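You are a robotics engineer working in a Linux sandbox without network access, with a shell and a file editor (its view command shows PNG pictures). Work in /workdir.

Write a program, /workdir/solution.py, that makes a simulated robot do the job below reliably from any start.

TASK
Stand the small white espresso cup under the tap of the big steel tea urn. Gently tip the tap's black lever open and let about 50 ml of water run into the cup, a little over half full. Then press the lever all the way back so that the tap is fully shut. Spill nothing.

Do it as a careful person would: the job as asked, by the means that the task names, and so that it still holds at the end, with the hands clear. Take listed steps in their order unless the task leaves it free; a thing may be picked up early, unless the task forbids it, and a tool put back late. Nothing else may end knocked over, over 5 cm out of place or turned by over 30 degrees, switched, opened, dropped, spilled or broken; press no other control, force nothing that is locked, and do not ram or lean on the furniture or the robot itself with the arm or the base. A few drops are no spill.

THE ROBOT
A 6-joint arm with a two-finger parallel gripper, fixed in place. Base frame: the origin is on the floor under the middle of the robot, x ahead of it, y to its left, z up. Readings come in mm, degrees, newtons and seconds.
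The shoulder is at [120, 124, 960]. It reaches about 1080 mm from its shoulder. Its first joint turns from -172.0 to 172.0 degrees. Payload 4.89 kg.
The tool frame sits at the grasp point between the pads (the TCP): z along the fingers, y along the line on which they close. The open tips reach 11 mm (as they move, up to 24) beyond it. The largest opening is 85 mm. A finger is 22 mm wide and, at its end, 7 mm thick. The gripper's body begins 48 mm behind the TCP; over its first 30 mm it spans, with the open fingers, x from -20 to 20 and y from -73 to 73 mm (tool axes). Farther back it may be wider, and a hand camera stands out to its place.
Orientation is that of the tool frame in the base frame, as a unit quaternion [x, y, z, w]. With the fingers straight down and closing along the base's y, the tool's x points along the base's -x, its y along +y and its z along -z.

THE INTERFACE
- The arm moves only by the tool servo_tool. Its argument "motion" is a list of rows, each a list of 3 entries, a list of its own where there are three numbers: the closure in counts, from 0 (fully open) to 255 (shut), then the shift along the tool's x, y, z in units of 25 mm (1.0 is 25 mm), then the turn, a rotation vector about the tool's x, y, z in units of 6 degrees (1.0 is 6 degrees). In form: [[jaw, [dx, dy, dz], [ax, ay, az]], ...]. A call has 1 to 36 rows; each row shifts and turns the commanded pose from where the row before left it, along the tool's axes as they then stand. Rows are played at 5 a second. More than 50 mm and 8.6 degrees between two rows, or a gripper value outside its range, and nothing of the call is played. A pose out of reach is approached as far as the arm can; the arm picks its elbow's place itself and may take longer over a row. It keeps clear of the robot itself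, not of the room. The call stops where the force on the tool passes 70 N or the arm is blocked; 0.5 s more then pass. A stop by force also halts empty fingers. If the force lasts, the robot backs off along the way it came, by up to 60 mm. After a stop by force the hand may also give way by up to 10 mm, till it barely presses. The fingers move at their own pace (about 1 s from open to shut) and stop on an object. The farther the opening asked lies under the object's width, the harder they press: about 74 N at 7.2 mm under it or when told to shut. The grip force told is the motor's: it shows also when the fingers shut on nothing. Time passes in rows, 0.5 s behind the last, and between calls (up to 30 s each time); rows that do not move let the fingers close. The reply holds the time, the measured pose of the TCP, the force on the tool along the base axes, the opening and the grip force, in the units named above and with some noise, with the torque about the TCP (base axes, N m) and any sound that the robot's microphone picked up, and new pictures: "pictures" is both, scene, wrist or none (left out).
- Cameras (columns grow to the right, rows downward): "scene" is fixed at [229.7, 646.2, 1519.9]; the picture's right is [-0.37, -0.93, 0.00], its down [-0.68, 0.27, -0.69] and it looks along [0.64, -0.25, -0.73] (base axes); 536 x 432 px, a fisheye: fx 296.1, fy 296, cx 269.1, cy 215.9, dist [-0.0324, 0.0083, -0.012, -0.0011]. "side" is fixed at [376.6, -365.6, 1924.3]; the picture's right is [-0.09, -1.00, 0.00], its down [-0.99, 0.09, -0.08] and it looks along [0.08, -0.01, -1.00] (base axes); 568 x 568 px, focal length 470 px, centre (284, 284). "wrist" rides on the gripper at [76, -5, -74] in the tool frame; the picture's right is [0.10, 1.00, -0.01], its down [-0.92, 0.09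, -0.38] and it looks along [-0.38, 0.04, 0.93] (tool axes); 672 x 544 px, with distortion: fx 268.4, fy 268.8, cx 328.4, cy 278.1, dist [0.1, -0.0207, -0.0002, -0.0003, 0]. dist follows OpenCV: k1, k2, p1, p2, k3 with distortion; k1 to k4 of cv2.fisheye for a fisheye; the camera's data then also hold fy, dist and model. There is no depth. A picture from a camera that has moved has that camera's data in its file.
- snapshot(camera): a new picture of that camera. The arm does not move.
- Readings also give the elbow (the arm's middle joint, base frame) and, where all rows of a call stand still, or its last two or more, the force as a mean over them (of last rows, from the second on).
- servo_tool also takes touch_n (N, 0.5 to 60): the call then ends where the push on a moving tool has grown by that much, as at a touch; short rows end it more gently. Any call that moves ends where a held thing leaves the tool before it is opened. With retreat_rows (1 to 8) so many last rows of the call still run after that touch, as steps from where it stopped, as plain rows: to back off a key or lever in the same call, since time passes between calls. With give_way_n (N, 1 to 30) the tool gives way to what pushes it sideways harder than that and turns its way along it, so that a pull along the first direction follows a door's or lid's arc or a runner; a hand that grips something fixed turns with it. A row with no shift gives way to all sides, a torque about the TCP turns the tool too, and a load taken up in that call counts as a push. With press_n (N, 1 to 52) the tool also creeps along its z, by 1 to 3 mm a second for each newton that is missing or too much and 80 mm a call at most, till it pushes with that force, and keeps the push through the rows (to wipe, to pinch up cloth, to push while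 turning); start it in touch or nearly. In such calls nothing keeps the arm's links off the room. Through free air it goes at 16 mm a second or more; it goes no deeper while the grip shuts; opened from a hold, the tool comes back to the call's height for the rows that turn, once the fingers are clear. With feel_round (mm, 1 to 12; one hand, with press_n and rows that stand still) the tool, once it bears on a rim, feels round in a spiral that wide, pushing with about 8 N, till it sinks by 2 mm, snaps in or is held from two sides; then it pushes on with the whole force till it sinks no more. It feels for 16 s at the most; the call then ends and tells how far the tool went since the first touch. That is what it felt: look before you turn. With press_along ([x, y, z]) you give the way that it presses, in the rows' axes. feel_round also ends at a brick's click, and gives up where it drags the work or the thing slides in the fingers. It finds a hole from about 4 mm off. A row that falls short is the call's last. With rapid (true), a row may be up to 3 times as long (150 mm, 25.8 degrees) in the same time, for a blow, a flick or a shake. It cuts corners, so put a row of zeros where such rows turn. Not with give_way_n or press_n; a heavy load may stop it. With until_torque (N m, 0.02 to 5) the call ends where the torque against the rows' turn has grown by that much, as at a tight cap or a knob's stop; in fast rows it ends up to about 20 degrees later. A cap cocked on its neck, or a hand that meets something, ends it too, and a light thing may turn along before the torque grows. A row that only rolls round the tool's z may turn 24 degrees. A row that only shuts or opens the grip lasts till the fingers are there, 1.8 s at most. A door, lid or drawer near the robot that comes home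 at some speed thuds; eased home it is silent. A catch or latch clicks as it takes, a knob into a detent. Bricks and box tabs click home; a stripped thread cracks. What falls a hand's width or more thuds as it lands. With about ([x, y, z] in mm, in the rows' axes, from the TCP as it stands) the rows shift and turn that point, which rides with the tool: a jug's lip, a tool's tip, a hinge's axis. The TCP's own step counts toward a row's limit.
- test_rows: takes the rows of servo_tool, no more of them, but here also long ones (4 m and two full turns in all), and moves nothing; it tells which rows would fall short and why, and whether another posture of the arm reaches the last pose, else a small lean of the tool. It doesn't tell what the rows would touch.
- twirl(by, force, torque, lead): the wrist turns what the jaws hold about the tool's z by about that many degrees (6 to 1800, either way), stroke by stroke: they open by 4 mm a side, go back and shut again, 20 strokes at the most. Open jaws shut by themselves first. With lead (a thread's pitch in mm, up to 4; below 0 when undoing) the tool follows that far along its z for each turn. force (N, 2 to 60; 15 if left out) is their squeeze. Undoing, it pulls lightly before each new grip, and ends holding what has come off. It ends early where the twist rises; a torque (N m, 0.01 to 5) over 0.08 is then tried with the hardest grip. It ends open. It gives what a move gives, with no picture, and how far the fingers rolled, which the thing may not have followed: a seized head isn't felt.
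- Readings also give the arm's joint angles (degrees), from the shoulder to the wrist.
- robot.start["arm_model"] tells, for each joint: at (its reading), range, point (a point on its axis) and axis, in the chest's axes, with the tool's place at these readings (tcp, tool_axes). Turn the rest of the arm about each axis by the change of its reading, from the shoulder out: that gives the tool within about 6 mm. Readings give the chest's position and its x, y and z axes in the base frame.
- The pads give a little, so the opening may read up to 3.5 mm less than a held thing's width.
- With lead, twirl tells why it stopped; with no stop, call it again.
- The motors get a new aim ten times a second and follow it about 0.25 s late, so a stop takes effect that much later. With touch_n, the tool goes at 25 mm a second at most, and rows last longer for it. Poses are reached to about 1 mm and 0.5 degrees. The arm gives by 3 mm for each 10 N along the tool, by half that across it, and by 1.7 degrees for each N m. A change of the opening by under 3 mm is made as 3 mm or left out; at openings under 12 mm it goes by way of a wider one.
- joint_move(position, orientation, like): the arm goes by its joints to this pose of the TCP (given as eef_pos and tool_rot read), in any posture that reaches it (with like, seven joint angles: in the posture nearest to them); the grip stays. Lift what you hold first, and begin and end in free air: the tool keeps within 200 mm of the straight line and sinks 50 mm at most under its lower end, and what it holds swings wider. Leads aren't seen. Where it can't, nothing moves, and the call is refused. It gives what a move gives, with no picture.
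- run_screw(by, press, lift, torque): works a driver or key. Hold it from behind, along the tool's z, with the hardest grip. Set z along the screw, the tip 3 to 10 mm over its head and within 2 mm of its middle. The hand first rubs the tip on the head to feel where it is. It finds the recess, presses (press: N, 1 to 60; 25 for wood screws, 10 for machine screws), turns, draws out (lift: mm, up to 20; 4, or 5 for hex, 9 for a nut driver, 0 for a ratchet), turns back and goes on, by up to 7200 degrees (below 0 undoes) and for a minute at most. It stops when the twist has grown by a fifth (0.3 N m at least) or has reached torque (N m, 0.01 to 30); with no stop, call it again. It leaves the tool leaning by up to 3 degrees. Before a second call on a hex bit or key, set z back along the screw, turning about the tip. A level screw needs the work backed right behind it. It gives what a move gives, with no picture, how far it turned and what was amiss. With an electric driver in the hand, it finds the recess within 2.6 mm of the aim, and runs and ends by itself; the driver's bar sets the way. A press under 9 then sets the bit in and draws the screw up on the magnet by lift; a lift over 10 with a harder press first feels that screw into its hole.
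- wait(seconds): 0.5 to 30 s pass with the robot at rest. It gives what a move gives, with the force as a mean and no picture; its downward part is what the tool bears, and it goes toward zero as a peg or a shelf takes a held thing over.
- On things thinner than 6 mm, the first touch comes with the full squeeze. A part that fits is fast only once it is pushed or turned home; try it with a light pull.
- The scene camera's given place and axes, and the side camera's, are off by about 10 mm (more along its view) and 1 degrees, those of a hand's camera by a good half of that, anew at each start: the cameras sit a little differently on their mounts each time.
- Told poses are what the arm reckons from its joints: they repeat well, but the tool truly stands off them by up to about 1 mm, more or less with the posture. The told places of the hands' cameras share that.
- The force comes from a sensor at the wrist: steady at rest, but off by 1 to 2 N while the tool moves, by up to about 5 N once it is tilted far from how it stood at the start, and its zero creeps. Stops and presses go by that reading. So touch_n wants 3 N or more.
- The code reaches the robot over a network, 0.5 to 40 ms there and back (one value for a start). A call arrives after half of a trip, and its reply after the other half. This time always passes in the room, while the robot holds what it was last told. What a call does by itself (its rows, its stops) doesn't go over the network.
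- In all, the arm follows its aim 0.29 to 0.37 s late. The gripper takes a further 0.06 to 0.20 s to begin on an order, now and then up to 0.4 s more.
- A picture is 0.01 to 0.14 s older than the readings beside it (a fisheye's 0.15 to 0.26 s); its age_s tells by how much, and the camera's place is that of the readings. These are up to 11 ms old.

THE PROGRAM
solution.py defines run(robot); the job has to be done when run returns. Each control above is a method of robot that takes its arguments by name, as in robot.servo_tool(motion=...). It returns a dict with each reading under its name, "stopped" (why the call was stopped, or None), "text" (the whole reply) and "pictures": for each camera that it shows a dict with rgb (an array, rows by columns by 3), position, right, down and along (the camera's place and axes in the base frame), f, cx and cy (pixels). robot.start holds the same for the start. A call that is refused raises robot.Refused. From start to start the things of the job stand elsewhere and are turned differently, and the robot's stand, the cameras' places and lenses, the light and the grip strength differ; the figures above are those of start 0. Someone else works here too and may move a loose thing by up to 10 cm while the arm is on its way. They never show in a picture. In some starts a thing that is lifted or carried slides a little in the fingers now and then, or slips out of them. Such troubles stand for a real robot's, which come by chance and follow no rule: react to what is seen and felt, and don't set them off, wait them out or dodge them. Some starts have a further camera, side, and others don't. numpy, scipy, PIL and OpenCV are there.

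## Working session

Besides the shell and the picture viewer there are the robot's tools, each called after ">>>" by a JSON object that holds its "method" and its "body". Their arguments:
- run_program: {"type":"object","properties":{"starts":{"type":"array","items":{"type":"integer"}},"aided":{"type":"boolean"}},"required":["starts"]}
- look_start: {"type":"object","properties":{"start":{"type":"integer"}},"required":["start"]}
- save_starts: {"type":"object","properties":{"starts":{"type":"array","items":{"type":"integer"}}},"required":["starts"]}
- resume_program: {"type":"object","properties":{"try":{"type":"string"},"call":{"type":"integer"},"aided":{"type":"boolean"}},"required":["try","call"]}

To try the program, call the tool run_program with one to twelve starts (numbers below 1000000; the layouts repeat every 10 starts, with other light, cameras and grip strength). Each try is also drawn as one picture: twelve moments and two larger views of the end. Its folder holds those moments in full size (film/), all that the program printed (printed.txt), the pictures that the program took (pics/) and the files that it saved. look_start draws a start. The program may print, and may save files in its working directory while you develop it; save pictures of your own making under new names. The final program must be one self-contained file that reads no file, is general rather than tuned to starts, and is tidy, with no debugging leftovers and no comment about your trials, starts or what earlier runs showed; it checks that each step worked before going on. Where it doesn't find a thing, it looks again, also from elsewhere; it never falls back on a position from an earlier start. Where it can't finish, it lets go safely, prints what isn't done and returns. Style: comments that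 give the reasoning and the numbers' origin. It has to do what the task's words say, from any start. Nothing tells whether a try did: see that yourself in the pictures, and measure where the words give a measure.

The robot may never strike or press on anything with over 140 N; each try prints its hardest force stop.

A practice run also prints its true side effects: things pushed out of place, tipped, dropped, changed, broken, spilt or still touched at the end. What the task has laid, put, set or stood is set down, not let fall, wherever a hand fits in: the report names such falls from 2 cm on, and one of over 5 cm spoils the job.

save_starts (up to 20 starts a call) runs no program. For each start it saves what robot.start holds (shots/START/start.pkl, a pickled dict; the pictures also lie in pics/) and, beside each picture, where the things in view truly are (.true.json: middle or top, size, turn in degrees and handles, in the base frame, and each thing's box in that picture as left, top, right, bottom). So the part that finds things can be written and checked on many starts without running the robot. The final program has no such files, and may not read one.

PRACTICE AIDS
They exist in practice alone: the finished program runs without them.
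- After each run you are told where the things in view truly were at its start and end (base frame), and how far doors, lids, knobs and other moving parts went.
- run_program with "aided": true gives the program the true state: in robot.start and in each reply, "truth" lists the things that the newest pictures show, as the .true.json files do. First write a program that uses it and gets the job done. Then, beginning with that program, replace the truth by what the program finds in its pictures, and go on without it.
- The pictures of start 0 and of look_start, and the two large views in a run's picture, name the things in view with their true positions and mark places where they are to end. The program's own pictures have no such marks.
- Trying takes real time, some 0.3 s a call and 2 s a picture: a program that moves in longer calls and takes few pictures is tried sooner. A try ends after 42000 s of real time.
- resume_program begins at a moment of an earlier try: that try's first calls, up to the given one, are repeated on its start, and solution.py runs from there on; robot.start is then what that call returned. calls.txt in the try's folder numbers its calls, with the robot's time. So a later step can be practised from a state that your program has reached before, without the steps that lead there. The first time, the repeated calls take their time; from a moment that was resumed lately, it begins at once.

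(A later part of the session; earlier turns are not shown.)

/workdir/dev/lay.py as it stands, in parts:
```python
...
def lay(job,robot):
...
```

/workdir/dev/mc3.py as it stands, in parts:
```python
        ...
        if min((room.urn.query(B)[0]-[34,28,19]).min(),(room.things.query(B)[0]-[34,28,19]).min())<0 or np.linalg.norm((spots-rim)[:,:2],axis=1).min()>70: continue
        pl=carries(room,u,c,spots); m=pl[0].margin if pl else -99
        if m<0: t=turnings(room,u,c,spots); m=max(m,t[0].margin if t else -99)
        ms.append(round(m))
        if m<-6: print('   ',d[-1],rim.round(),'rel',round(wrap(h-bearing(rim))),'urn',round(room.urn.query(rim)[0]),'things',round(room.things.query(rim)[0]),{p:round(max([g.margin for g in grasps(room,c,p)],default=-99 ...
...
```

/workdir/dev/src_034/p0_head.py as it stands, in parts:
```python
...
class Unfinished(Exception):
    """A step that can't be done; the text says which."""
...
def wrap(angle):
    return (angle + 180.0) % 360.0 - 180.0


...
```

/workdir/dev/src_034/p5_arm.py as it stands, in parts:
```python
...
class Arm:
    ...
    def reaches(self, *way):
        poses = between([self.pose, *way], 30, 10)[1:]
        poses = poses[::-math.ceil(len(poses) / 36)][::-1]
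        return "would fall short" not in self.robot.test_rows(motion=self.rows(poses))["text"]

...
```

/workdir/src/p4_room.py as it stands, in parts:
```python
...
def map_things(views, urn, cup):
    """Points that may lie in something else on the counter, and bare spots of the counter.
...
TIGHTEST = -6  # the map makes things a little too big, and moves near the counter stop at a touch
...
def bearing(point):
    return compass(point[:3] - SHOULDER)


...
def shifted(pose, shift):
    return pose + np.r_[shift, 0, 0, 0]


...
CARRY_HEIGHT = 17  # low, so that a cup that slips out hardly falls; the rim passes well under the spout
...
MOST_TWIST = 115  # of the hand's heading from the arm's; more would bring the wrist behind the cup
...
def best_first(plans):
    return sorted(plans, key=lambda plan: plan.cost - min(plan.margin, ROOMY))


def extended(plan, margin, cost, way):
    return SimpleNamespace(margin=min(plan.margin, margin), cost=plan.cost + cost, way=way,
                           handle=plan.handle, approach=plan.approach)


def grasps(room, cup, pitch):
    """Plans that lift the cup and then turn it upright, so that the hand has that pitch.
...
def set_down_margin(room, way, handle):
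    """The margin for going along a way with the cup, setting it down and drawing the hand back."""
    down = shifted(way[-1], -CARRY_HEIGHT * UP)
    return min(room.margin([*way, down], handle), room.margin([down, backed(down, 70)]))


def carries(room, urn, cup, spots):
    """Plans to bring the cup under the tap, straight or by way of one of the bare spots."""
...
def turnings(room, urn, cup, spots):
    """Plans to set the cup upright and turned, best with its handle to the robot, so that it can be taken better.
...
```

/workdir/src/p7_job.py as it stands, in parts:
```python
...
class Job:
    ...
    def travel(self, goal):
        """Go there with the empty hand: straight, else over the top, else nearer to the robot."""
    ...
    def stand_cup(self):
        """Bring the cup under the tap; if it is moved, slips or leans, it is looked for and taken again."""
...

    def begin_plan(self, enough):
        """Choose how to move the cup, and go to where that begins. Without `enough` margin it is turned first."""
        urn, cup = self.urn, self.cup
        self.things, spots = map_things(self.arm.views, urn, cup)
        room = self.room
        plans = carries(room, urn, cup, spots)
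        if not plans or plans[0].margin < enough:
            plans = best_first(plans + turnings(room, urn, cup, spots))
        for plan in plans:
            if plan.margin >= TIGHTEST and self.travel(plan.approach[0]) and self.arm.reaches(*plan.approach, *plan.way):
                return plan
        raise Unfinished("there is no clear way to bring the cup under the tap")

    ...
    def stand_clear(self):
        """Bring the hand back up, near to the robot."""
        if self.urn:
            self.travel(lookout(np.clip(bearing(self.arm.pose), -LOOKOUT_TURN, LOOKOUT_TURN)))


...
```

```bash
cd /workdir && cat >> src/p4_room.py <<'E'


def shiftings(room, cup, spots):
    """Plans to lay a toppled cup, as it is, amid bare counter, where there is room to raise it."""
    bare_around = (np.linalg.norm(spots[:, None] - spots, axis=2) < 130).sum(axis=1)
    goals = spots[np.argsort(np.linalg.norm(spots - cup.rim, axis=1) / 50 - bare_around)[:4]]
    plans = []
    for pitch in (-20, 0, 15, 165, 180, 200):  # at the lying cup, the hand then points nearly straight down
        for plan, goal in itertools.product(grasps(room, cup, pitch), goals):
            lifted = shifted(plan.approach[-1], CARRY_HEIGHT * UP)
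            way = [lifted, np.r_[goal[:2], lifted[2:]]]
            plans.append(extended(plan, set_down_margin(room, way, plan.handle), 0, way))
    return best_first(plans)


def cup_plans(room, urn, cup, spots, enough):
    """All ways to move the cup, best first. Without `enough` margin for carrying it, it is turned first."""
    direct = carries(room, urn, cup, spots)
    yield from [plan for plan in direct if plan.margin >= enough]
    yield from best_first([plan for plan in direct if plan.margin < enough] + turnings(room, urn, cup, spots))
    if cup.lean == LYING:
        yield from shiftings(room, cup, spots)
E
python - <<'E'
s=open('src/p7_job.py').read()
a,b=s.index("    def begin_plan"),s.index("        raise Unfinished(\"there is no clear way")
s=s[:a]+'''    def begin_plan(self, enough):
        """Choose how to move the cup, and go to where that begins."""
        self.things, spots = map_things(self.arm.views, self.urn, self.cup)
        for plan in cup_plans(self.room, self.urn, self.cup, spots, enough):
            if (plan.margin >= TIGHTEST and self.travel(plan.approach[0])
                    and self.arm.reaches(*plan.approach, *plan.way)):
                return plan
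'''+s[b:]
open('src/p7_job.py','w').write(s)
from dev.sub import sub
sub('dev/mc3.py',
("""        pl=carries(room,u,c,spots); m=pl[0].margin if pl else -99
        if m<0: t=turnings(room,u,c,spots); m=max(m,t[0].margin if t else -99)
""","""        p=next((p for p in cup_plans(room,u,c,spots,0) if p.margin>=-6),None); m=p.margin if p else -99
        if p and np.allclose(p.way[0][3:],p.way[-1][3:]):
            c2=SimpleNamespace(**vars(c)); c2.rim=c.rim+(p.way[-1]-p.way[0])[:3]; q=next((p for p in cup_plans(room,u,c2,spots,0) if p.margin>=-6),None)
            print('   shift',(c2.rim-c.rim)[:2].round(),round(m),q and (round(q.margin),np.allclose(q.way[0][3:],q.way[-1][3:])))
"""))
E
(timeout 570 python dev/mc3.py 0 12 > /tmp/a0 2>&1 &  timeout 570 python dev/mc3.py 1 12 > /tmp/a1 2>&1; wait); cat /tmp/a0 /tmp/a1 | cut -c1-75
```

```text
    0 [ 633. -618.  913.] rel -94 urn 97 things 112 {-20: -16, 0: -16, 15: 
   shift [19. 87.] -5 (6, False)
   shift [-28.  94.] 7 (4, False)
   shift [24. 47.] 9 (9, True)
   shift [  4. 121.] 0 (7, False)
    0 [ 531. -621.  913.] rel -118 urn 68 things 184 {-20: -16, 0: -16, 15:
0 [-99, -99, -5, 0, 1, 1, 2, 2, 6, 7, 7, 9] 4.5
   shift [-150.   57.] 8 (4, False)
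   shift [28. -2.] 9 (8, True)
2 [1, 1, 1, 1, 2, 4, 4, 4, 4, 6, 8, 9] 3.1
    4 [ 735. -454.  930.] rel 82 urn 221 things 173 {-20: -6, 0: -13, 15: -
   shift [-104.  -72.] 8 (9, True)
4 [-99, 1, 1, 2, 6, 6, 6, 6, 6, 6, 7, 8] 5.0
   shift [-17.  20.] 9 (-3, False)
   shift [-70.   5.] 9 (2, False)
   shift [-65.  43.] 8 (4, False)
    6 [679.  17. 923.] rel -112 urn 44 things 228 {-20: -16, 0: -16, 15: -1
6 [-99, 1, 1, 6, 6, 6, 6, 6, 6, 8, 9, 9] 5.4
8 [1, 1, 6, 6, 6, 6, 6, 6, 6, 6, 7, 7] 1.6
1 [0, 0, 0, 6, 6, 6, 6, 6, 6, 7, 7, 7] 1.9
3 [-5, 1, 1, 1, 1, 5, 6, 6, 6, 7, 7, 7] 2.1
5 [1, 6, 6, 6, 6, 7, 7, 7, 7, 7, 7, 7] 2.6
   shift [286.  -2.] -4 (5, False)
   shift [240. -20.] -4 (6, False)
   shift [148.  38.] 9 (5, False)
7 [-4, -4, 0, 0, 5, 5, 5, 5, 5, 6, 6, 9] 5.1
    9 [ 300. -524.  927.] rel 179 urn 203 things 37 {-20: -30, 0: -26, 15: 
   shift [298. -81.] -2 (6, False)
   shift [ 98. -74.] 6 (6, False)
9 [-99, -2, 1, 1, 4, 6, 6, 6, 6, 7, 7, 7] 3.5
```

```bash
cd /workdir && python - <<'E'
from dev.sub import sub
sub('src/p4_room.py',
('''"""Plans to lay a toppled cup, as it is, amid bare counter, where there is room to raise it."""''',
 '''"""Plans to lay a toppled cup amid bare counter, best with its mouth to the robot, to make room for raising it."""'''),
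("""        for plan, goal in itertools.product(grasps(room, cup, pitch), goals):
            lifted = shifted(plan.approach[-1], CARRY_HEIGHT * UP)
            way = [lifted, np.r_[goal[:2], lifted[2:]]]
            plans.append(extended(plan, set_down_margin(room, way, plan.handle), 0, way))
    return best_first(plans)
""","""        for plan, goal, turn in itertools.product(grasps(room, cup, pitch), goals, range(-135, 136, 45)):
            lifted = shifted(plan.approach[-1], CARRY_HEIGHT * UP)
            way = [lifted, np.r_[goal[:2], lifted[2], lifted[3] + turn, lifted[4:]]]
            if plan.margin >= TIGHTEST and abs(lifted[3] + turn - bearing(goal)) < MOST_TWIST:
                cost = abs(wrap(cup.toward + turn - bearing(goal) - 180)) / 20
                plans.append(extended(plan, set_down_margin(room, way, plan.handle), cost, way))
    return best_first(plans)[:20]
"""))
sub('dev/mc3.py',
("np.allclose(p.way[0][3:],p.way[-1][3:])","np.allclose(p.way[0][4:],p.way[-1][4:])"),
("np.allclose(q.way[0][3:],q.way[-1][3:])","np.allclose(q.way[0][4:],q.way[-1][4:])"),
("[:3]; q=","[:3]; tt=(p.way[-1]-p.way[0])[3]; c2.toward+=tt; c2.handle+=tt; q="))
E
(timeout 570 python dev/mc3.py 0 12 > /tmp/a0 2>&1 &  timeout 570 python dev/mc3.py 1 12 > /tmp/a1 2>&1; wait); cat /tmp/a0 /tmp/a1 | grep shift | cut -c9-75 | paste - - -
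cat > dev/lay_test.py <<'E'
def _run(robot):
    job=Job(robot)
    try: lay(job,robot); job.stand_cup()
    except Unfinished as e: print('FAILED',e)
    job.stand_clear()
E
cat src/p*.py dev/tail.py dev/lay.py dev/lay_test.py > solution.py; python -c "import solution"; rm -f log.txt
```

```text
 [19. 87.] -5 (6, False)	 [72. 94.] 7 (4, False)	 [24. 47.] 9 (7, False)
 [ 54. 121.] 0 (5, False)	 [-100.  107.] 8 (1, False)	 [28. -2.] 9 (1, False)
 [ -54. -122.] 8 (6, False)	 [-17.  70.] 7 (6, False)	 [-70.   5.] 9 (2, False)
 [-65.  93.] 8 (6, False)	 [236. -52.] -4 (5, False)	 [240.  30.] -4 (6, False)
 [147.  39.] 7 (6, False)	 [298. -81.] 2 (7, False)	 [  48. -124.] 6 (-3, False)
```

>>> {"method": "run_program", "body": {"starts": [20,21,22,24,26,27,28,30,36,25], "aided": true}}

```text
start 20: the program ran to its end; ended at 356 s after 147 calls; force stops 0; side effects: none; picture: runs/040_start20/film.png
truly, at the start (base frame, mm): espresso cup middle [547.0, -543.0, 910.0], turned 75.0 degrees; tea urn tap lever middle [490.0, -666.0, 1053.0], turned to 0.0 degrees (shut 0.0, open 60.0); teapot lid middle [249.0, -589.0, 1010.0], turned -154.0 degrees; teapot middle [252.0, -587.0, 941.0], turned -154.0 degrees
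truly, at the end (base frame, mm): espresso cup middle [584.0, -599.0, 910.0], turned 107.0 degrees; teapot lid middle [249.0, -589.0, 1010.0], turned -154.0 degrees
truly, parts that move: tea urn tap lever turns from 0 (shut) to 60 (open) degrees: 0 at the start, 0 to 0 on the way, 0 at the end; tea urn heat dial turns from 180 (shut) to 0 (open) degrees: 180 at the start, 180 to 180 on the way, 180 at the end; hot chocolate machine mains switch turns from 0 (shut) to 50 (open) degrees: -0 at the start, -0 to -0 on the way, -0 at the end
FAILED not laid

start 21: the program ran to its end; ended at 352 s after 144 calls; force stops 0; side effects: none; picture: runs/040_start21/film.png
truly, at the start (base frame, mm): espresso cup middle [403.0, -411.0, 933.0], turned -138.0 degrees
truly, at the end (base frame, mm): espresso cup middle [351.0, -739.0, 933.0], turned -122.0 degrees; teapot lid middle [141.0, -644.0, 1036.0], turned 160.0 degrees; tea urn tap lever middle [367.0, -728.0, 1081.0], turned to 0.0 degrees (shut 0.0, open 60.0)
truly, parts that move: tea urn tap lever turns from 0 (shut) to 60 (open) degrees: 0 at the start, 0 to 0 on the way, 0 at the end; tea urn heat dial turns from 180 (shut) to 0 (open) degrees: 180 at the start, 180 to 180 on the way, 180 at the end

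start 22: the program ran to its end; ended at 335 s after 141 calls; force stops 0; side effects: none; picture: runs/040_start22/film.png
truly, at the start (base frame, mm): espresso cup middle [642.0, -544.0, 901.0], turned -51.0 degrees; teapot lid middle [104.0, -549.0, 1001.0], turned 159.0 degrees; teapot middle [107.0, -550.0, 932.0], turned 159.0 degrees; tea bag middle [-119.0, -601.0, 882.0]; tea bag middle [-127.0, -679.0, 882.0]; tea bag middle [-207.0, -592.0, 882.0]; tea box middle [-171.0, -674.0, 894.0], turned 174.0 degrees; teapot lid middle [13.0, -858.0, 1001.0], turned -159.0 degrees
truly, at the end (base frame, mm): espresso cup middle [458.0, -687.0, 901.0], turned -164.0 degrees; teapot lid middle [104.0, -549.0, 1001.0], turned 159.0 degrees
truly, parts that move: tea urn tap lever turns from 0 (shut) to 60 (open) degrees: 0 at the start, 0 to 0 on the way, 0 at the end; tea urn heat dial turns from 180 (shut) to 0 (open) degrees: 180 at the start, 180 to 180 on the way, 180 at the end; hot chocolate machine mains switch turns from 0 (shut) to 50 (open) degrees: -0 at the start, -0 to -0 on the way, -0 at the end; tea top drawer slides from 0 (shut) to 392 (open) mm: 0 at the start, 0 to 0 on the way, 0 at the end

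start 24: the program ran to its end; ended at 434 s after 170 calls; force stops 0; side effects: none; picture: runs/040_start24/film.png
truly, at the start (base frame, mm): espresso cup middle [803.0, -338.0, 926.0], turned 58.0 degrees; teapot lid middle [183.0, -589.0, 1028.0], turned 165.0 degrees; teapot middle [186.0, -590.0, 958.0], turned 165.0 degrees; tea urn tap lever middle [517.0, -632.0, 1072.0], turned to 0.0 degrees (shut 0.0, open 60.0); tea bag middle [-3.0, -660.0, 907.0]
truly, at the end (base frame, mm): espresso cup middle [506.0, -643.0, 926.0], turned -120.0 degrees; teapot lid middle [183.0, -589.0, 1028.0], turned 165.0 degrees; tea urn tap lever middle [517.0, -632.0, 1072.0], turned to 0.0 degrees (shut 0.0, open 60.0)
truly, parts that move: tea urn tap lever turns from 0 (shut) to 60 (open) degrees: 0 at the start, 0 to 0 on the way, 0 at the end; tea urn heat dial turns from 180 (shut) to 0 (open) degrees: 180 at the start, 180 to 180 on the way, 180 at the end; hot chocolate machine mains switch turns from 0 (shut) to 50 (open) degrees: -0 at the start, -0 to -0 on the way, -0 at the end; half cup button slides from 0 (shut) to 4 (open) mm: -0 at the start, -0 to -0 on the way, -0 at the end; tea top drawer slides from 0 (shut) to 400 (open) mm: 0 at the start, 0 to 0 on the way, 0 at the end

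start 26: the program ran to its end; ended at 378 s after 164 calls; force stops 0; side effects: none; picture: runs/040_start26/film.png
truly, at the start (base frame, mm): espresso cup middle [604.0, 32.0, 919.0], turned 73.0 degrees; half cup button middle [565.0, 525.0, 1242.0], slid to -0.0 (shut 0.0, open 4.0)
truly, at the end (base frame, mm): espresso cup middle [730.0, 75.0, 919.0], turned 25.0 degrees; urn lid middle [819.0, -54.0, 1298.0], turned -139.0 degrees; tea urn tap lever middle [718.0, 64.0, 1064.0], turned to 0.0 degrees (shut 0.0, open 60.0); teapot lid middle [539.0, -320.0, 1020.0], turned -7.0 degrees
truly, parts that move: half cup button slides from 0 (shut) to 4 (open) mm: -0 at the start, -0 to -0 on the way, -0 at the end; hot chocolate button slides from 0 (shut) to 4 (open) mm: -0 at the start, -0 to -0 on the way, -0 at the end; hot chocolate machine mains switch turns from 0 (shut) to 50 (open) degrees: -0 at the start, -0 to -0 on the way, -0 at the end; tea urn tap lever turns from 0 (shut) to 60 (open) degrees: 0 at the start, 0 to 0 on the way, 0 at the end; tea urn heat dial turns from 180 (shut) to 0 (open) degrees: 180 at the start, 180 to 180 on the way, 180 at the end

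start 27: the program ran to its end; ended at 423 s after 178 calls; force stops 0; side effects: none; picture: runs/040_start27/film.png
truly, at the start (base frame, mm): espresso cup middle [329.0, -484.0, 910.0], turned 69.0 degrees; teapot lid middle [126.0, -545.0, 1009.0], turned -100.0 degrees; teapot middle [126.0, -542.0, 941.0], turned -100.0 degrees; tea urn tap lever middle [472.0, -680.0, 1052.0], turned to 0.0 degrees (shut 0.0, open 60.0); urn lid middle [410.0, -820.0, 1281.0], turned 156.0 degrees
truly, at the end (base frame, mm): espresso cup middle [482.0, -660.0, 910.0], turned 66.0 degrees; teapot lid middle [126.0, -545.0, 1009.0], turned -100.0 degrees; tea urn tap lever middle [472.0, -680.0, 1052.0], turned to 0.0 degrees (shut 0.0, open 60.0)
truly, parts that move: tea urn tap lever turns from 0 (shut) to 60 (open) degrees: 0 at the start, 0 to 0 on the way, 0 at the end; tea urn heat dial turns from 180 (shut) to 0 (open) degrees: 180 at the start, 180 to 180 on the way, 180 at the end; hot chocolate machine mains switch turns from 0 (shut) to 50 (open) degrees: -0 at the start, -0 to -0 on the way, -0 at the end; half cup button slides from 0 (shut) to 4 (open) mm: -0 at the start, -0 to -0 on the way, -0 at the end

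start 28: the program ran to its end; ended at 412 s after 158 calls; force stops 0; side effects: none; picture: runs/040_start28/film.png
truly, at the start (base frame, mm): espresso cup middle [672.0, -382.0, 911.0], turned 137.0 degrees; teapot lid middle [252.0, -561.0, 1011.0], turned -146.0 degrees; teapot middle [255.0, -559.0, 942.0], turned -146.0 degrees; tea urn tap lever middle [518.0, -664.0, 1054.0], turned to 0.0 degrees (shut 0.0, open 60.0)
truly, at the end (base frame, mm): espresso cup middle [518.0, -645.0, 911.0], turned 82.0 degrees; teapot lid middle [252.0, -561.0, 1011.0], turned -146.0 degrees; teapot middle [255.0, -559.0, 942.0], turned -146.0 degrees
truly, parts that move: tea urn tap lever turns from 0 (shut) to 60 (open) degrees: 0 at the start, 0 to 0 on the way, 0 at the end; tea urn heat dial turns from 180 (shut) to 0 (open) degrees: 180 at the start, 180 to 180 on the way, 180 at the end; tea top drawer slides from 0 (shut) to 392 (open) mm: 0 at the start, 0 to 0 on the way, 0 at the end

start 30: the program ran to its end; ended at 463 s after 180 calls; force stops 0; side effects: none; picture: runs/040_start30/film.png
truly, at the start (base frame, mm): espresso cup middle [547.0, -543.0, 910.0], turned 75.0 degrees; teapot lid middle [249.0, -589.0, 1010.0], turned -154.0 degrees; teapot middle [252.0, -587.0, 941.0], turned -154.0 degrees; tea bag middle [-59.0, -660.0, 891.0]; teapot lid middle [185.0, -850.0, 1010.0], turned -77.0 degrees; tea bag middle [-57.0, -739.0, 891.0]; tea bag middle [-148.0, -663.0, 891.0]
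truly, at the end (base frame, mm): espresso cup middle [474.0, -672.0, 910.0], turned -149.0 degrees; teapot lid middle [249.0, -589.0, 1010.0], turned -154.0 degrees; tea urn tap lever middle [490.0, -666.0, 1053.0], turned to 0.0 degrees (shut 0.0, open 60.0); teapot middle [252.0, -587.0, 941.0], turned -154.0 degrees
truly, parts that move: tea urn tap lever turns from 0 (shut) to 60 (open) degrees: 0 at the start, 0 to 0 on the way, 0 at the end; tea urn heat dial turns from 180 (shut) to 0 (open) degrees: 180 at the start, 180 to 180 on the way, 180 at the end; half cup button slides from 0 (shut) to 4 (open) mm: -0 at the start, -0 to -0 on the way, -0 at the end

start 36: the program ran to its end; ended at 275 s after 123 calls; force stops 0; side effects: none; picture: runs/040_start36/film.png
truly, at the start (base frame, mm): espresso cup middle [604.0, 32.0, 919.0], turned 73.0 degrees
truly, at the end (base frame, mm): espresso cup middle [728.0, 79.0, 919.0], turned 36.0 degrees; tea urn tap lever middle [718.0, 64.0, 1064.0], turned to 0.0 degrees (shut 0.0, open 60.0); urn lid middle [819.0, -54.0, 1298.0], turned -139.0 degrees
truly, parts that move: hot chocolate machine mains switch turns from 0 (shut) to 50 (open) degrees: -0 at the start, -0 to -0 on the way, -0 at the end; half cup button slides from 0 (shut) to 4 (open) mm: -0 at the start, -0 to -0 on the way, -0 at the end; hot chocolate button slides from 0 (shut) to 4 (open) mm: -0 at the start, -0 to -0 on the way, -0 at the end; tea urn tap lever turns from 0 (shut) to 60 (open) degrees: 0 at the start, 0 to 0 on the way, 0 at the end; tea urn heat dial turns from 180 (shut) to 0 (open) degrees: 180 at the start, 180 to 180 on the way, 180 at the end

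start 25: the program ran to its end; ended at 509 s after 195 calls; force stops 0; side effects: espresso cup tipped; picture: runs/040_start25/film.png
truly, at the start (base frame, mm): espresso cup middle [449.0, -478.0, 946.0], turned -43.0 degrees; teapot lid middle [80.0, -654.0, 1050.0], turned 156.0 degrees
truly, at the end (base frame, mm): espresso cup middle [414.0, -523.0, 937.0], turned -32.0 degrees
truly, parts that move: tea urn tap lever turns from 0 (shut) to 60 (open) degrees: 0 at the start, 0 to 0 on the way, 0 at the end; tea urn heat dial turns from 180 (shut) to 0 (open) degrees: 180 at the start, 180 to 180 on the way, 180 at the end; tea top drawer slides from 0 (shut) to 412 (open) mm: 0 at the start, 0 to 0 on the way, 0 at the end; hot chocolate machine mains switch turns from 0 (shut) to 50 (open) degrees: -0 at the start, -0 to -0 on the way, -0 at the end; half cup button slides from 0 (shut) to 4 (open) mm: -0 at the start, -0 to -0 on the way, -0 at the end; hot chocolate button slides from 0 (shut) to 4 (open) mm: -0 at the start, -0 to -0 on the way, -0 at the end
FAILED the espresso cup wasn't found
```

```bash
cd /workdir && wc -l src/*.py && cat runs/040_start25/log.txt | tail -40; ls runs/040_start25
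```

```text
   63 src/p0_head.py
  188 src/p1_view.py
  150 src/p2_urn.py
  189 src/p3_cup.py
  305 src/p4_room.py
   91 src/p5_arm.py
   22 src/p6_water.py
  374 src/p7_job.py
 1382 total
== 343.9 v38 examine_cup None 
152 356.0 36  [215.6, -532.9, 1103.1] [-0.7, 0.1, 0.7] 84.8 0.0 [([414.0, -523.0, 937.0], -32.0, 81, [887.0, 988.0]), 0.0]
153 363.9 36  [390.5, -489.4, 1112.1] [-1.2, 0.4, 0.9] 84.8 0.1 [([414.0, -523.0, 937.0], -32.0, 81, [887.0, 988.0]), 0.0]
154 371.7 36  [563.6, -445.8, 1122.1] [-0.6, -0.3, 0.4] 84.8 0.1 [([414.0, -523.0, 937.0], -32.0, 81, [887.0, 988.0]), 0.0]
155 379.6 36  [733.2, -402.3, 1130.5] [-0.5, -0.6, 0.4] 84.8 0.1 [([414.0, -523.0, 937.0], -32.0, 81, [887.0, 988.0]), 0.0]
156 snap [([414.0, -523.0, 937.0], -32.0, 81, [887.0, 988.0]), 0.0]
158 387.5 36  [554.1, -396.3, 1128.7] [0.1, 0.1, 0.5] 84.8 0.0 [([414.0, -523.0, 937.0], -32.0, 81, [887.0, 988.0]), 0.0]
159 388.7 3  [544.9, -394.8, 1129.8] [-0.5, -0.2, 0.4] 84.8 0.1 [([414.0, -523.0, 937.0], -32.0, 81, [887.0, 988.0]), 0.0]
160 snap [([414.0, -523.0, 937.0], -32.0, 81, [887.0, 988.0]), 0.0]
162 396.6 36  [377.9, -461.3, 1131.6] [0.1, 0.0, 0.3] 84.8 0.0 [([414.0, -523.0, 937.0], -32.0, 81, [887.0, 988.0]), 0.0]
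163 398.6 7  [350.4, -473.7, 1130.6] [0.2, 1.0, 0.2] 84.8 0.0 [([414.0, -523.0, 937.0], -32.0, 81, [887.0, 988.0]), 0.0]
164 snap [([414.0, -523.0, 937.0], -32.0, 81, [887.0, 988.0]), 0.0]
166 406.6 36  [214.6, -590.4, 1130.4] [0.1, 0.3, 0.1] 84.8 0.0 [([414.0, -523.0, 937.0], -32.0, 81, [887.0, 988.0]), 0.0]
167 408.6 7  [192.4, -610.9, 1130.6] [-0.2, 0.4, 0.4] 84.8 0.0 [([414.0, -523.0, 937.0], -32.0, 81, [887.0, 988.0]), 0.0]
168 snap [([414.0, -523.0, 937.0], -32.0, 81, [887.0, 988.0]), 0.0]
170 416.5 36  [118.8, -773.3, 1131.0] [-0.3, 0.0, 0.5] 84.8 0.0 [([414.0, -523.0, 937.0], -32.0, 81, [887.0, 988.0]), 0.0]
171 417.7 3  [115.1, -782.5, 1130.2] [0.0, 0.0, 0.3] 84.8 0.1 [([414.0, -523.0, 937.0], -32.0, 81, [887.0, 988.0]), 0.0]
172 snap [([414.0, -523.0, 937.0], -32.0, 81, [887.0, 988.0]), 0.0]
== 417.7 v43 examine_cup None 
174 455.6 36  [245.3, -661.2, 1112.6] [-0.4, -0.1, 1.0] 84.8 0.0 [([414.0, -523.0, 937.0], -32.0, 81, [887.0, 988.0]), 0.0]
175 463.5 36  [379.8, -539.6, 1095.9] [0.0, -0.7, 0.9] 84.8 0.1 [([414.0, -523.0, 937.0], -32.0, 81, [887.0, 988.0]), 0.0]
176 467.3 16  [434.2, -490.4, 1088.1] [-0.6, -0.6, 1.0] 84.8 0.1 [([414.0, -523.0, 937.0], -32.0, 81, [887.0, 988.0]), 0.0]
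177 snap [([414.0, -523.0, 937.0], -32.0, 81, [887.0, 988.0]), 0.0]
179 470.4 12  [383.4, -492.9, 1088.6] [-0.6, 0.0, 1.4] 84.8 0.1 [([414.0, -523.0, 937.0], -32.0, 81, [887.0, 988.0]), 0.0]
180 snap [([414.0, -523.0, 937.0], -32.0, 81, [887.0, 988.0]), 0.0]
182 473.5 12  [361.8, -539.4, 1088.5] [0.7, -0.2, 0.6] 84.8 0.1 [([414.0, -523.0, 937.0], -32.0, 81, [887.0, 988.0]), 0.0]
183 snap [([414.0, -523.0, 937.0], -32.0, 81, [887.0, 988.0]), 0.0]
185 484.2 25  [451.7, -464.8, 1093.8] [-0.5, -0.2, 0.7] 84.8 0.0 [([414.0, -523.0, 937.0], -32.0, 81, [887.0, 988.0]), 0.0]
186 snap [([414.0, -523.0, 937.0], -32.0, 81, [887.0, 988.0]), 0.0]
188 487.4 12  [400.8, -469.0, 1094.4] [0.3, -0.2, 0.2] 84.8 0.2 [([414.0, -523.0, 937.0], -32.0, 81, [887.0, 988.0]), 0.0]
189 snap [([414.0, -523.0, 937.0], -32.0, 81, [887.0, 988.0]), 0.0]
191 490.5 12  [382.1, -516.8, 1095.0] [0.3, 0.9, -0.3] 84.8 0.0 [([414.0, -523.0, 937.0], -32.0, 81, [887.0, 988.0]), 0.0]
192 snap [([414.0, -523.0, 937.0], -32.0, 81, [887.0, 988.0]), 0.0]
== 490.5 v49 examine_cup None 
== 490.5 v49 examine_cup None 
find_cup RAISED Unfinished("the espresso cup wasn't found")
stand_cup RAISED Unfinished("the espresso cup wasn't found")
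194 503.9 36  [337.7, -410.5, 1230.3] [0.0, -0.2, 0.4] 84.8 0.2 [([414.0, -523.0, 937.0], -32.0, 81, [887.0, 988.0]), 0.0]
195 508.9 22  [312.8, -348.2, 1309.6] [-0.4, -0.7, 0.7] 84.8 0.0 [([414.0, -523.0, 937.0], -32.0, 81, [887.0, 988.0])]
== 508.9 v49 stand_clear None 
calls.txt
d.pkl
film
film.png
log.txt
pics
printed.txt
solution.py
```

```bash
cd /workdir && cat src/p0_head.py src/p1_view.py
```

```text
"""Draw about 50 ml of water from the tea urn into the espresso cup.

Everything is found with the wrist camera, by fitting the outlines of the urn's
foot, the lever and the cup's rim to pictures from several sides. The hand works
with its camera underneath: that keeps the last joint mid-range and lets the
camera look into the cup while the fingers hold the lever, so the tap is shut by
the water level that is seen and not by a clock.

Lengths are in mm and angles in degrees. A pose is [x, y, z, heading, pitch, bank]:
the TCP, the compass direction of the fingers, how far they point below level, and
how far the line on which they close is off level.
"""
import contextlib
import itertools
import math
from types import SimpleNamespace

import cv2
import numpy as np
from scipy import ndimage
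from scipy.optimize import least_squares, minimize
from scipy.signal import fftconvolve
from scipy.spatial import cKDTree
from scipy.spatial.transform import Rotation

UP = np.array([0.0, 0.0, 1.0])


class Unfinished(Exception):
    """A step that can't be done; the text says which."""


def unit(v):
    return v / np.linalg.norm(v, axis=-1, keepdims=True)


def level(angle):
    """The level unit vector(s) of a compass angle."""
    a = np.radians(angle)
    return np.stack([np.cos(a), np.sin(a), np.zeros_like(a)], axis=-1)


def compass(v):
    return np.degrees(np.arctan2(v[..., 1], v[..., 0]))


def wrap(angle):
    return (angle + 180.0) % 360.0 - 180.0


def ring(centre, radius, angle, height=0.0):
    """Points round an upright axis; radius, angle and height broadcast."""
    return (centre + np.asarray(radius, float)[..., None] * level(angle)
            + np.asarray(height, float)[..., None] * UP)


def first_of(entries):
    return entries[0]


def tipping(toward, angle):
    """The turn that tips an upright thing toward a compass direction."""
    return Rotation.from_rotvec(angle * level(toward + 90), degrees=True).as_matrix()


# ---------------------------------------------------------------- pictures

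MOUNT_DOUBT = np.array([4, 4, 7, 0.4, 0.4, 0.4])  # how far off the camera's mount is told
GRAIN = 0.008  # in log brightness: what the smoothed noise of a picture stays under


class View:
    """One wrist picture with the camera's pose.

    `fix` is the correction of the camera's mount (shift, then turn, in its own
    axes). All views share that array, so calibrating improves earlier ones too.
    """

    def __init__(self, picture, fix, hand_mask=None):
        self.rgb = picture["rgb"]
        self.told_place = np.array(picture["position"], float)
        self.told_axes = np.column_stack([picture[k] for k in ("right", "down", "along")])
        self.focal = np.array([picture["f"], picture.get("fy", picture["f"])])
        self.middle = np.array([picture["cx"], picture["cy"]])
        self.dist = np.array(picture.get("dist", np.zeros(5)), float)
        self.fix = fix
        self.hand = np.zeros(self.rgb.shape[:2], bool) if hand_mask is None else hand_mask
        # In log brightness a contrast doesn't depend on the exposure; the offset
        # keeps the grain in black parts from counting as contrast.
        colour = cv2.GaussianBlur(np.log(self.rgb.astype(np.float32) + 12), (0, 0), 0.7)
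        self.grey, self.redness = colour.mean(axis=2), colour[..., 0] - colour[..., 2]

    @property
    def place(self):
        return self.told_place + self.told_axes @ self.fix[:3]

    @property
    def axes(self):
        return self.told_axes @ cv2.Rodrigues(np.radians(self.fix[3:]))[0]

    def project(self, points):
        """Pixels of base-frame points; far off the picture for points out of view."""
        q = (points - self.place) @ self.axes
        depth = np.maximum(q[..., 2], 1e-3)
        x, y = q[..., 0] / depth, q[..., 1] / depth
        r2 = x * x + y * y
        k1, k2, p1, p2, k3 = self.dist
        gain = 1 + r2 * (k1 + r2 * (k2 + r2 * k3))
        bent = np.stack([x * gain + 2 * p1 * x * y + p2 * (r2 + 2 * x * x),
                         y * gain + 2 * p2 * x * y + p1 * (r2 + 2 * y * y)], axis=-1)
        # Beyond about 56 degrees off the axis the lens polynomial folds back.
        return np.where((r2 < 2.2)[..., None], bent * self.focal + self.middle, -1e3)

    def rays(self, pixels):
        """Unit rays of pixels, in the camera's axes."""
        bent = ((pixels - self.middle) / self.focal).reshape(-1, 1, 2)
        flat = cv2.undistortPoints(bent, np.eye(3), self.dist).reshape(pixels.shape)
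        return unit(np.concatenate([flat, np.ones_like(flat[..., :1])], axis=-1))

    def at(self, pixels, image=None):
        """Values of a one-channel image; NaN off the picture or behind the hand."""
        image = self.grey if image is None else image
        shown = np.where(self.hand, np.float32(np.nan), image)
        where = [pixels[..., 1].ravel(), pixels[..., 0].ravel()]
        return ndimage.map_coordinates(shown, where, order=1, cval=np.nan).reshape(pixels.shape[:-1])

    def sample(self, points, image=None):
        return self.at(self.project(points), image)


def hand_mask(view, place, axes):
    """The pixels that the open gripper covers, for a camera so mounted on the tool."""
    rows, columns = np.indices(view.grey.shape, dtype=float)
    rays = view.rays(np.stack([columns, rows], axis=-1)) @ axes.T
    mask = np.zeros(view.grey.shape, bool)
    for x in (-18, -11, -5, 0, 5, 11, 18):  # cut the gripper in planes across its width
        reach = (x - place[0]) / np.minimum(rays[..., 0], -1e-3)
        y, z = np.abs(place[1] + reach * rays[..., 1]), place[2] + reach * rays[..., 2]
        if abs(x) <= 11:
            mask |= (y > 41) & (y < 53) & (z < 12) & (z > -45)  # fingers
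        mask |= (y < 76) & (z < -30) & (z > -140) & ((y > 75 + z) | (z < -48))  # links, palm
    return ndimage.binary_dilation(mask, iterations=8)


def mean_of_seen(values, axis, least=1):
    """The mean without the NaNs; divided by `least` where fewer than that are seen."""
    return np.nansum(values, axis) / np.maximum(np.isfinite(values).sum(axis), least)


def calibrate(views):
    """Correct the camera's mount, which is told some 5 mm and half a degree off.

    Two rays to one feature of the room meet only if the mount is right.
    """
    sift = cv2.SIFT_create(nfeatures=700, contrastThreshold=0.015)
    features = []
    for view in views:
        grey = cv2.cvtColor(view.rgb, cv2.COLOR_RGB2GRAY)
        points, marks = sift.detectAndCompute(grey, (~view.hand).astype(np.uint8))
        if len(points) > 10:
            # OpenCV's SIFT tells places a quarter pixel too far right and down.
            features.append((view, view.rays(np.array([p.pt for p in points]) - 0.25), marks))

    def misses(a, rays_a, b, rays_b):
        """How far the rays pass each other, in pixels."""
        base = unit(b.place - a.place)
        ra, rb = rays_a @ a.axes.T, rays_b @ b.axes.T
        na, nb = np.cross(base, ra), np.cross(base, rb)
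        return a.focal[0] * (na * rb).sum(1) / np.sqrt((na ** 2 + nb ** 2).sum(1))

    pairs = []
    for (a, rays_a, marks_a), (b, rays_b, marks_b) in itertools.combinations(features, 2):
        found = [(m.queryIdx, m.trainIdx) for m, n in cv2.BFMatcher().knnMatch(marks_a, marks_b, 2)
                 if m.distance < 0.75 * n.distance]
        if len(found) >= 5 and np.linalg.norm(b.place - a.place) > 30:
            i, j = np.transpose(found)
            near = np.abs(misses(a, rays_a[i], b, rays_b[j])) < 6
            pairs.append((a, rays_a[i[near]], b, rays_b[j[near]]))
    fix = views[0].fix

    def residuals(x):
        fix[:] = x
        return np.concatenate([soften(misses(*pair) / 0.5) for pair in pairs] + [x / MOUNT_DOUBT])

    fix[:] = least_squares(residuals, fix.copy(), x_scale=MOUNT_DOUBT).x
    return sum(len(p[1]) for p in pairs)


def soften(r):
    """Residuals reshaped so that least squares on them is Cauchy's robust fit."""
    return np.sign(r) * np.sqrt(np.log1p(r * r))


def find_edges(view, points, along, brighter, reach):
    """Look across an outline for its edge, up to `reach` pixels to each side.

    The outline has `points`, its directions `along` there, and vectors that point
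    to its `brighter` side (zero if either side may be). Gives the edge's pixels,
    the outline's normals in the picture and the edge's steepness (0 if unseen).
    """
    pixels = view.project(points)
    normals = unit((view.project(points + 0.1 * along) - pixels)[:, ::-1] * [1, -1] + 1e-9)
    side = np.sign(((view.project(points + 0.1 * brighter) - pixels) * normals).sum(1))[:, None]
    steps = np.arange(-reach - 1, reach + 1.01, 0.25)
    values = view.at(pixels[:, None] + steps[:, None] * normals[:, None])
    slope = (values[:, 8:] - values[:, :-8]) / 2
    slope = np.nan_to_num(np.where(side == 0, np.abs(slope), slope * side))
    steps = steps[4:-4]
    peaks = np.where(slope == ndimage.maximum_filter1d(slope, 5, axis=1), slope, 0)
    peaks[:, [0, -1]] = 0
    best = np.argmax(peaks * np.exp(-0.5 * (steps / reach) ** 2), axis=1)
    steepness = peaks[np.arange(len(best)), best]
    return pixels + steps[best, None] * normals, normals, np.where(np.isfinite(values).all(1), steepness, np.nan)


def fit_outline(views, outline, start, doubt, reaches, clear_edge, with_mount=False):
    """Move a thing's figures until its outline lies on the edges in all views.

    outline(figures, view) gives what find_edges takes; `doubt` is how far each
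    figure may be from `start`; an edge counts fully from the steepness
    `clear_edge` on. Gives the figures and, for each view, the share of the
    outline that lies within a pixel of an edge.
    """
    fix, count = views[0].fix, len(start)
    if with_mount:
        start, doubt = np.r_[start, fix], np.r_[doubt, MOUNT_DOUBT * with_mount]
    x = start = np.array(start, float)

    def offsets(x):
        if with_mount:
            fix[:] = x[count:]
        return [((view.project(outline(x[:count], view)[0]) - pixels) * normals).sum(1)
                for view, (pixels, normals, _) in zip(views, edges)]

    def residuals(x):
        return np.r_[soften(np.concatenate(offsets(x)) / noise) * np.concatenate(weights),
                     (x - start) / doubt]

    for reach in reaches:
        edges = [find_edges(view, *outline(x[:count], view), reach) for view in views]
        weights = [np.clip(np.nan_to_num(e[2]) / clear_edge, 0, 1) for e in edges]
        noise = max(0.6, reach / 4)
        x = least_squares(residuals, x, x_scale=doubt, ftol=1e-3).x
    shares = [np.mean(w * (np.abs(off) < 1)) for w, off in zip(weights, offsets(x))]
    return x[:count], np.array(shares)


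def join(*pieces):
    """One outline from pieces (points, along, brighter)."""
    return [np.concatenate([np.broadcast_to(piece[k], piece[0].shape) for piece in pieces])
            for k in range(3)]
```

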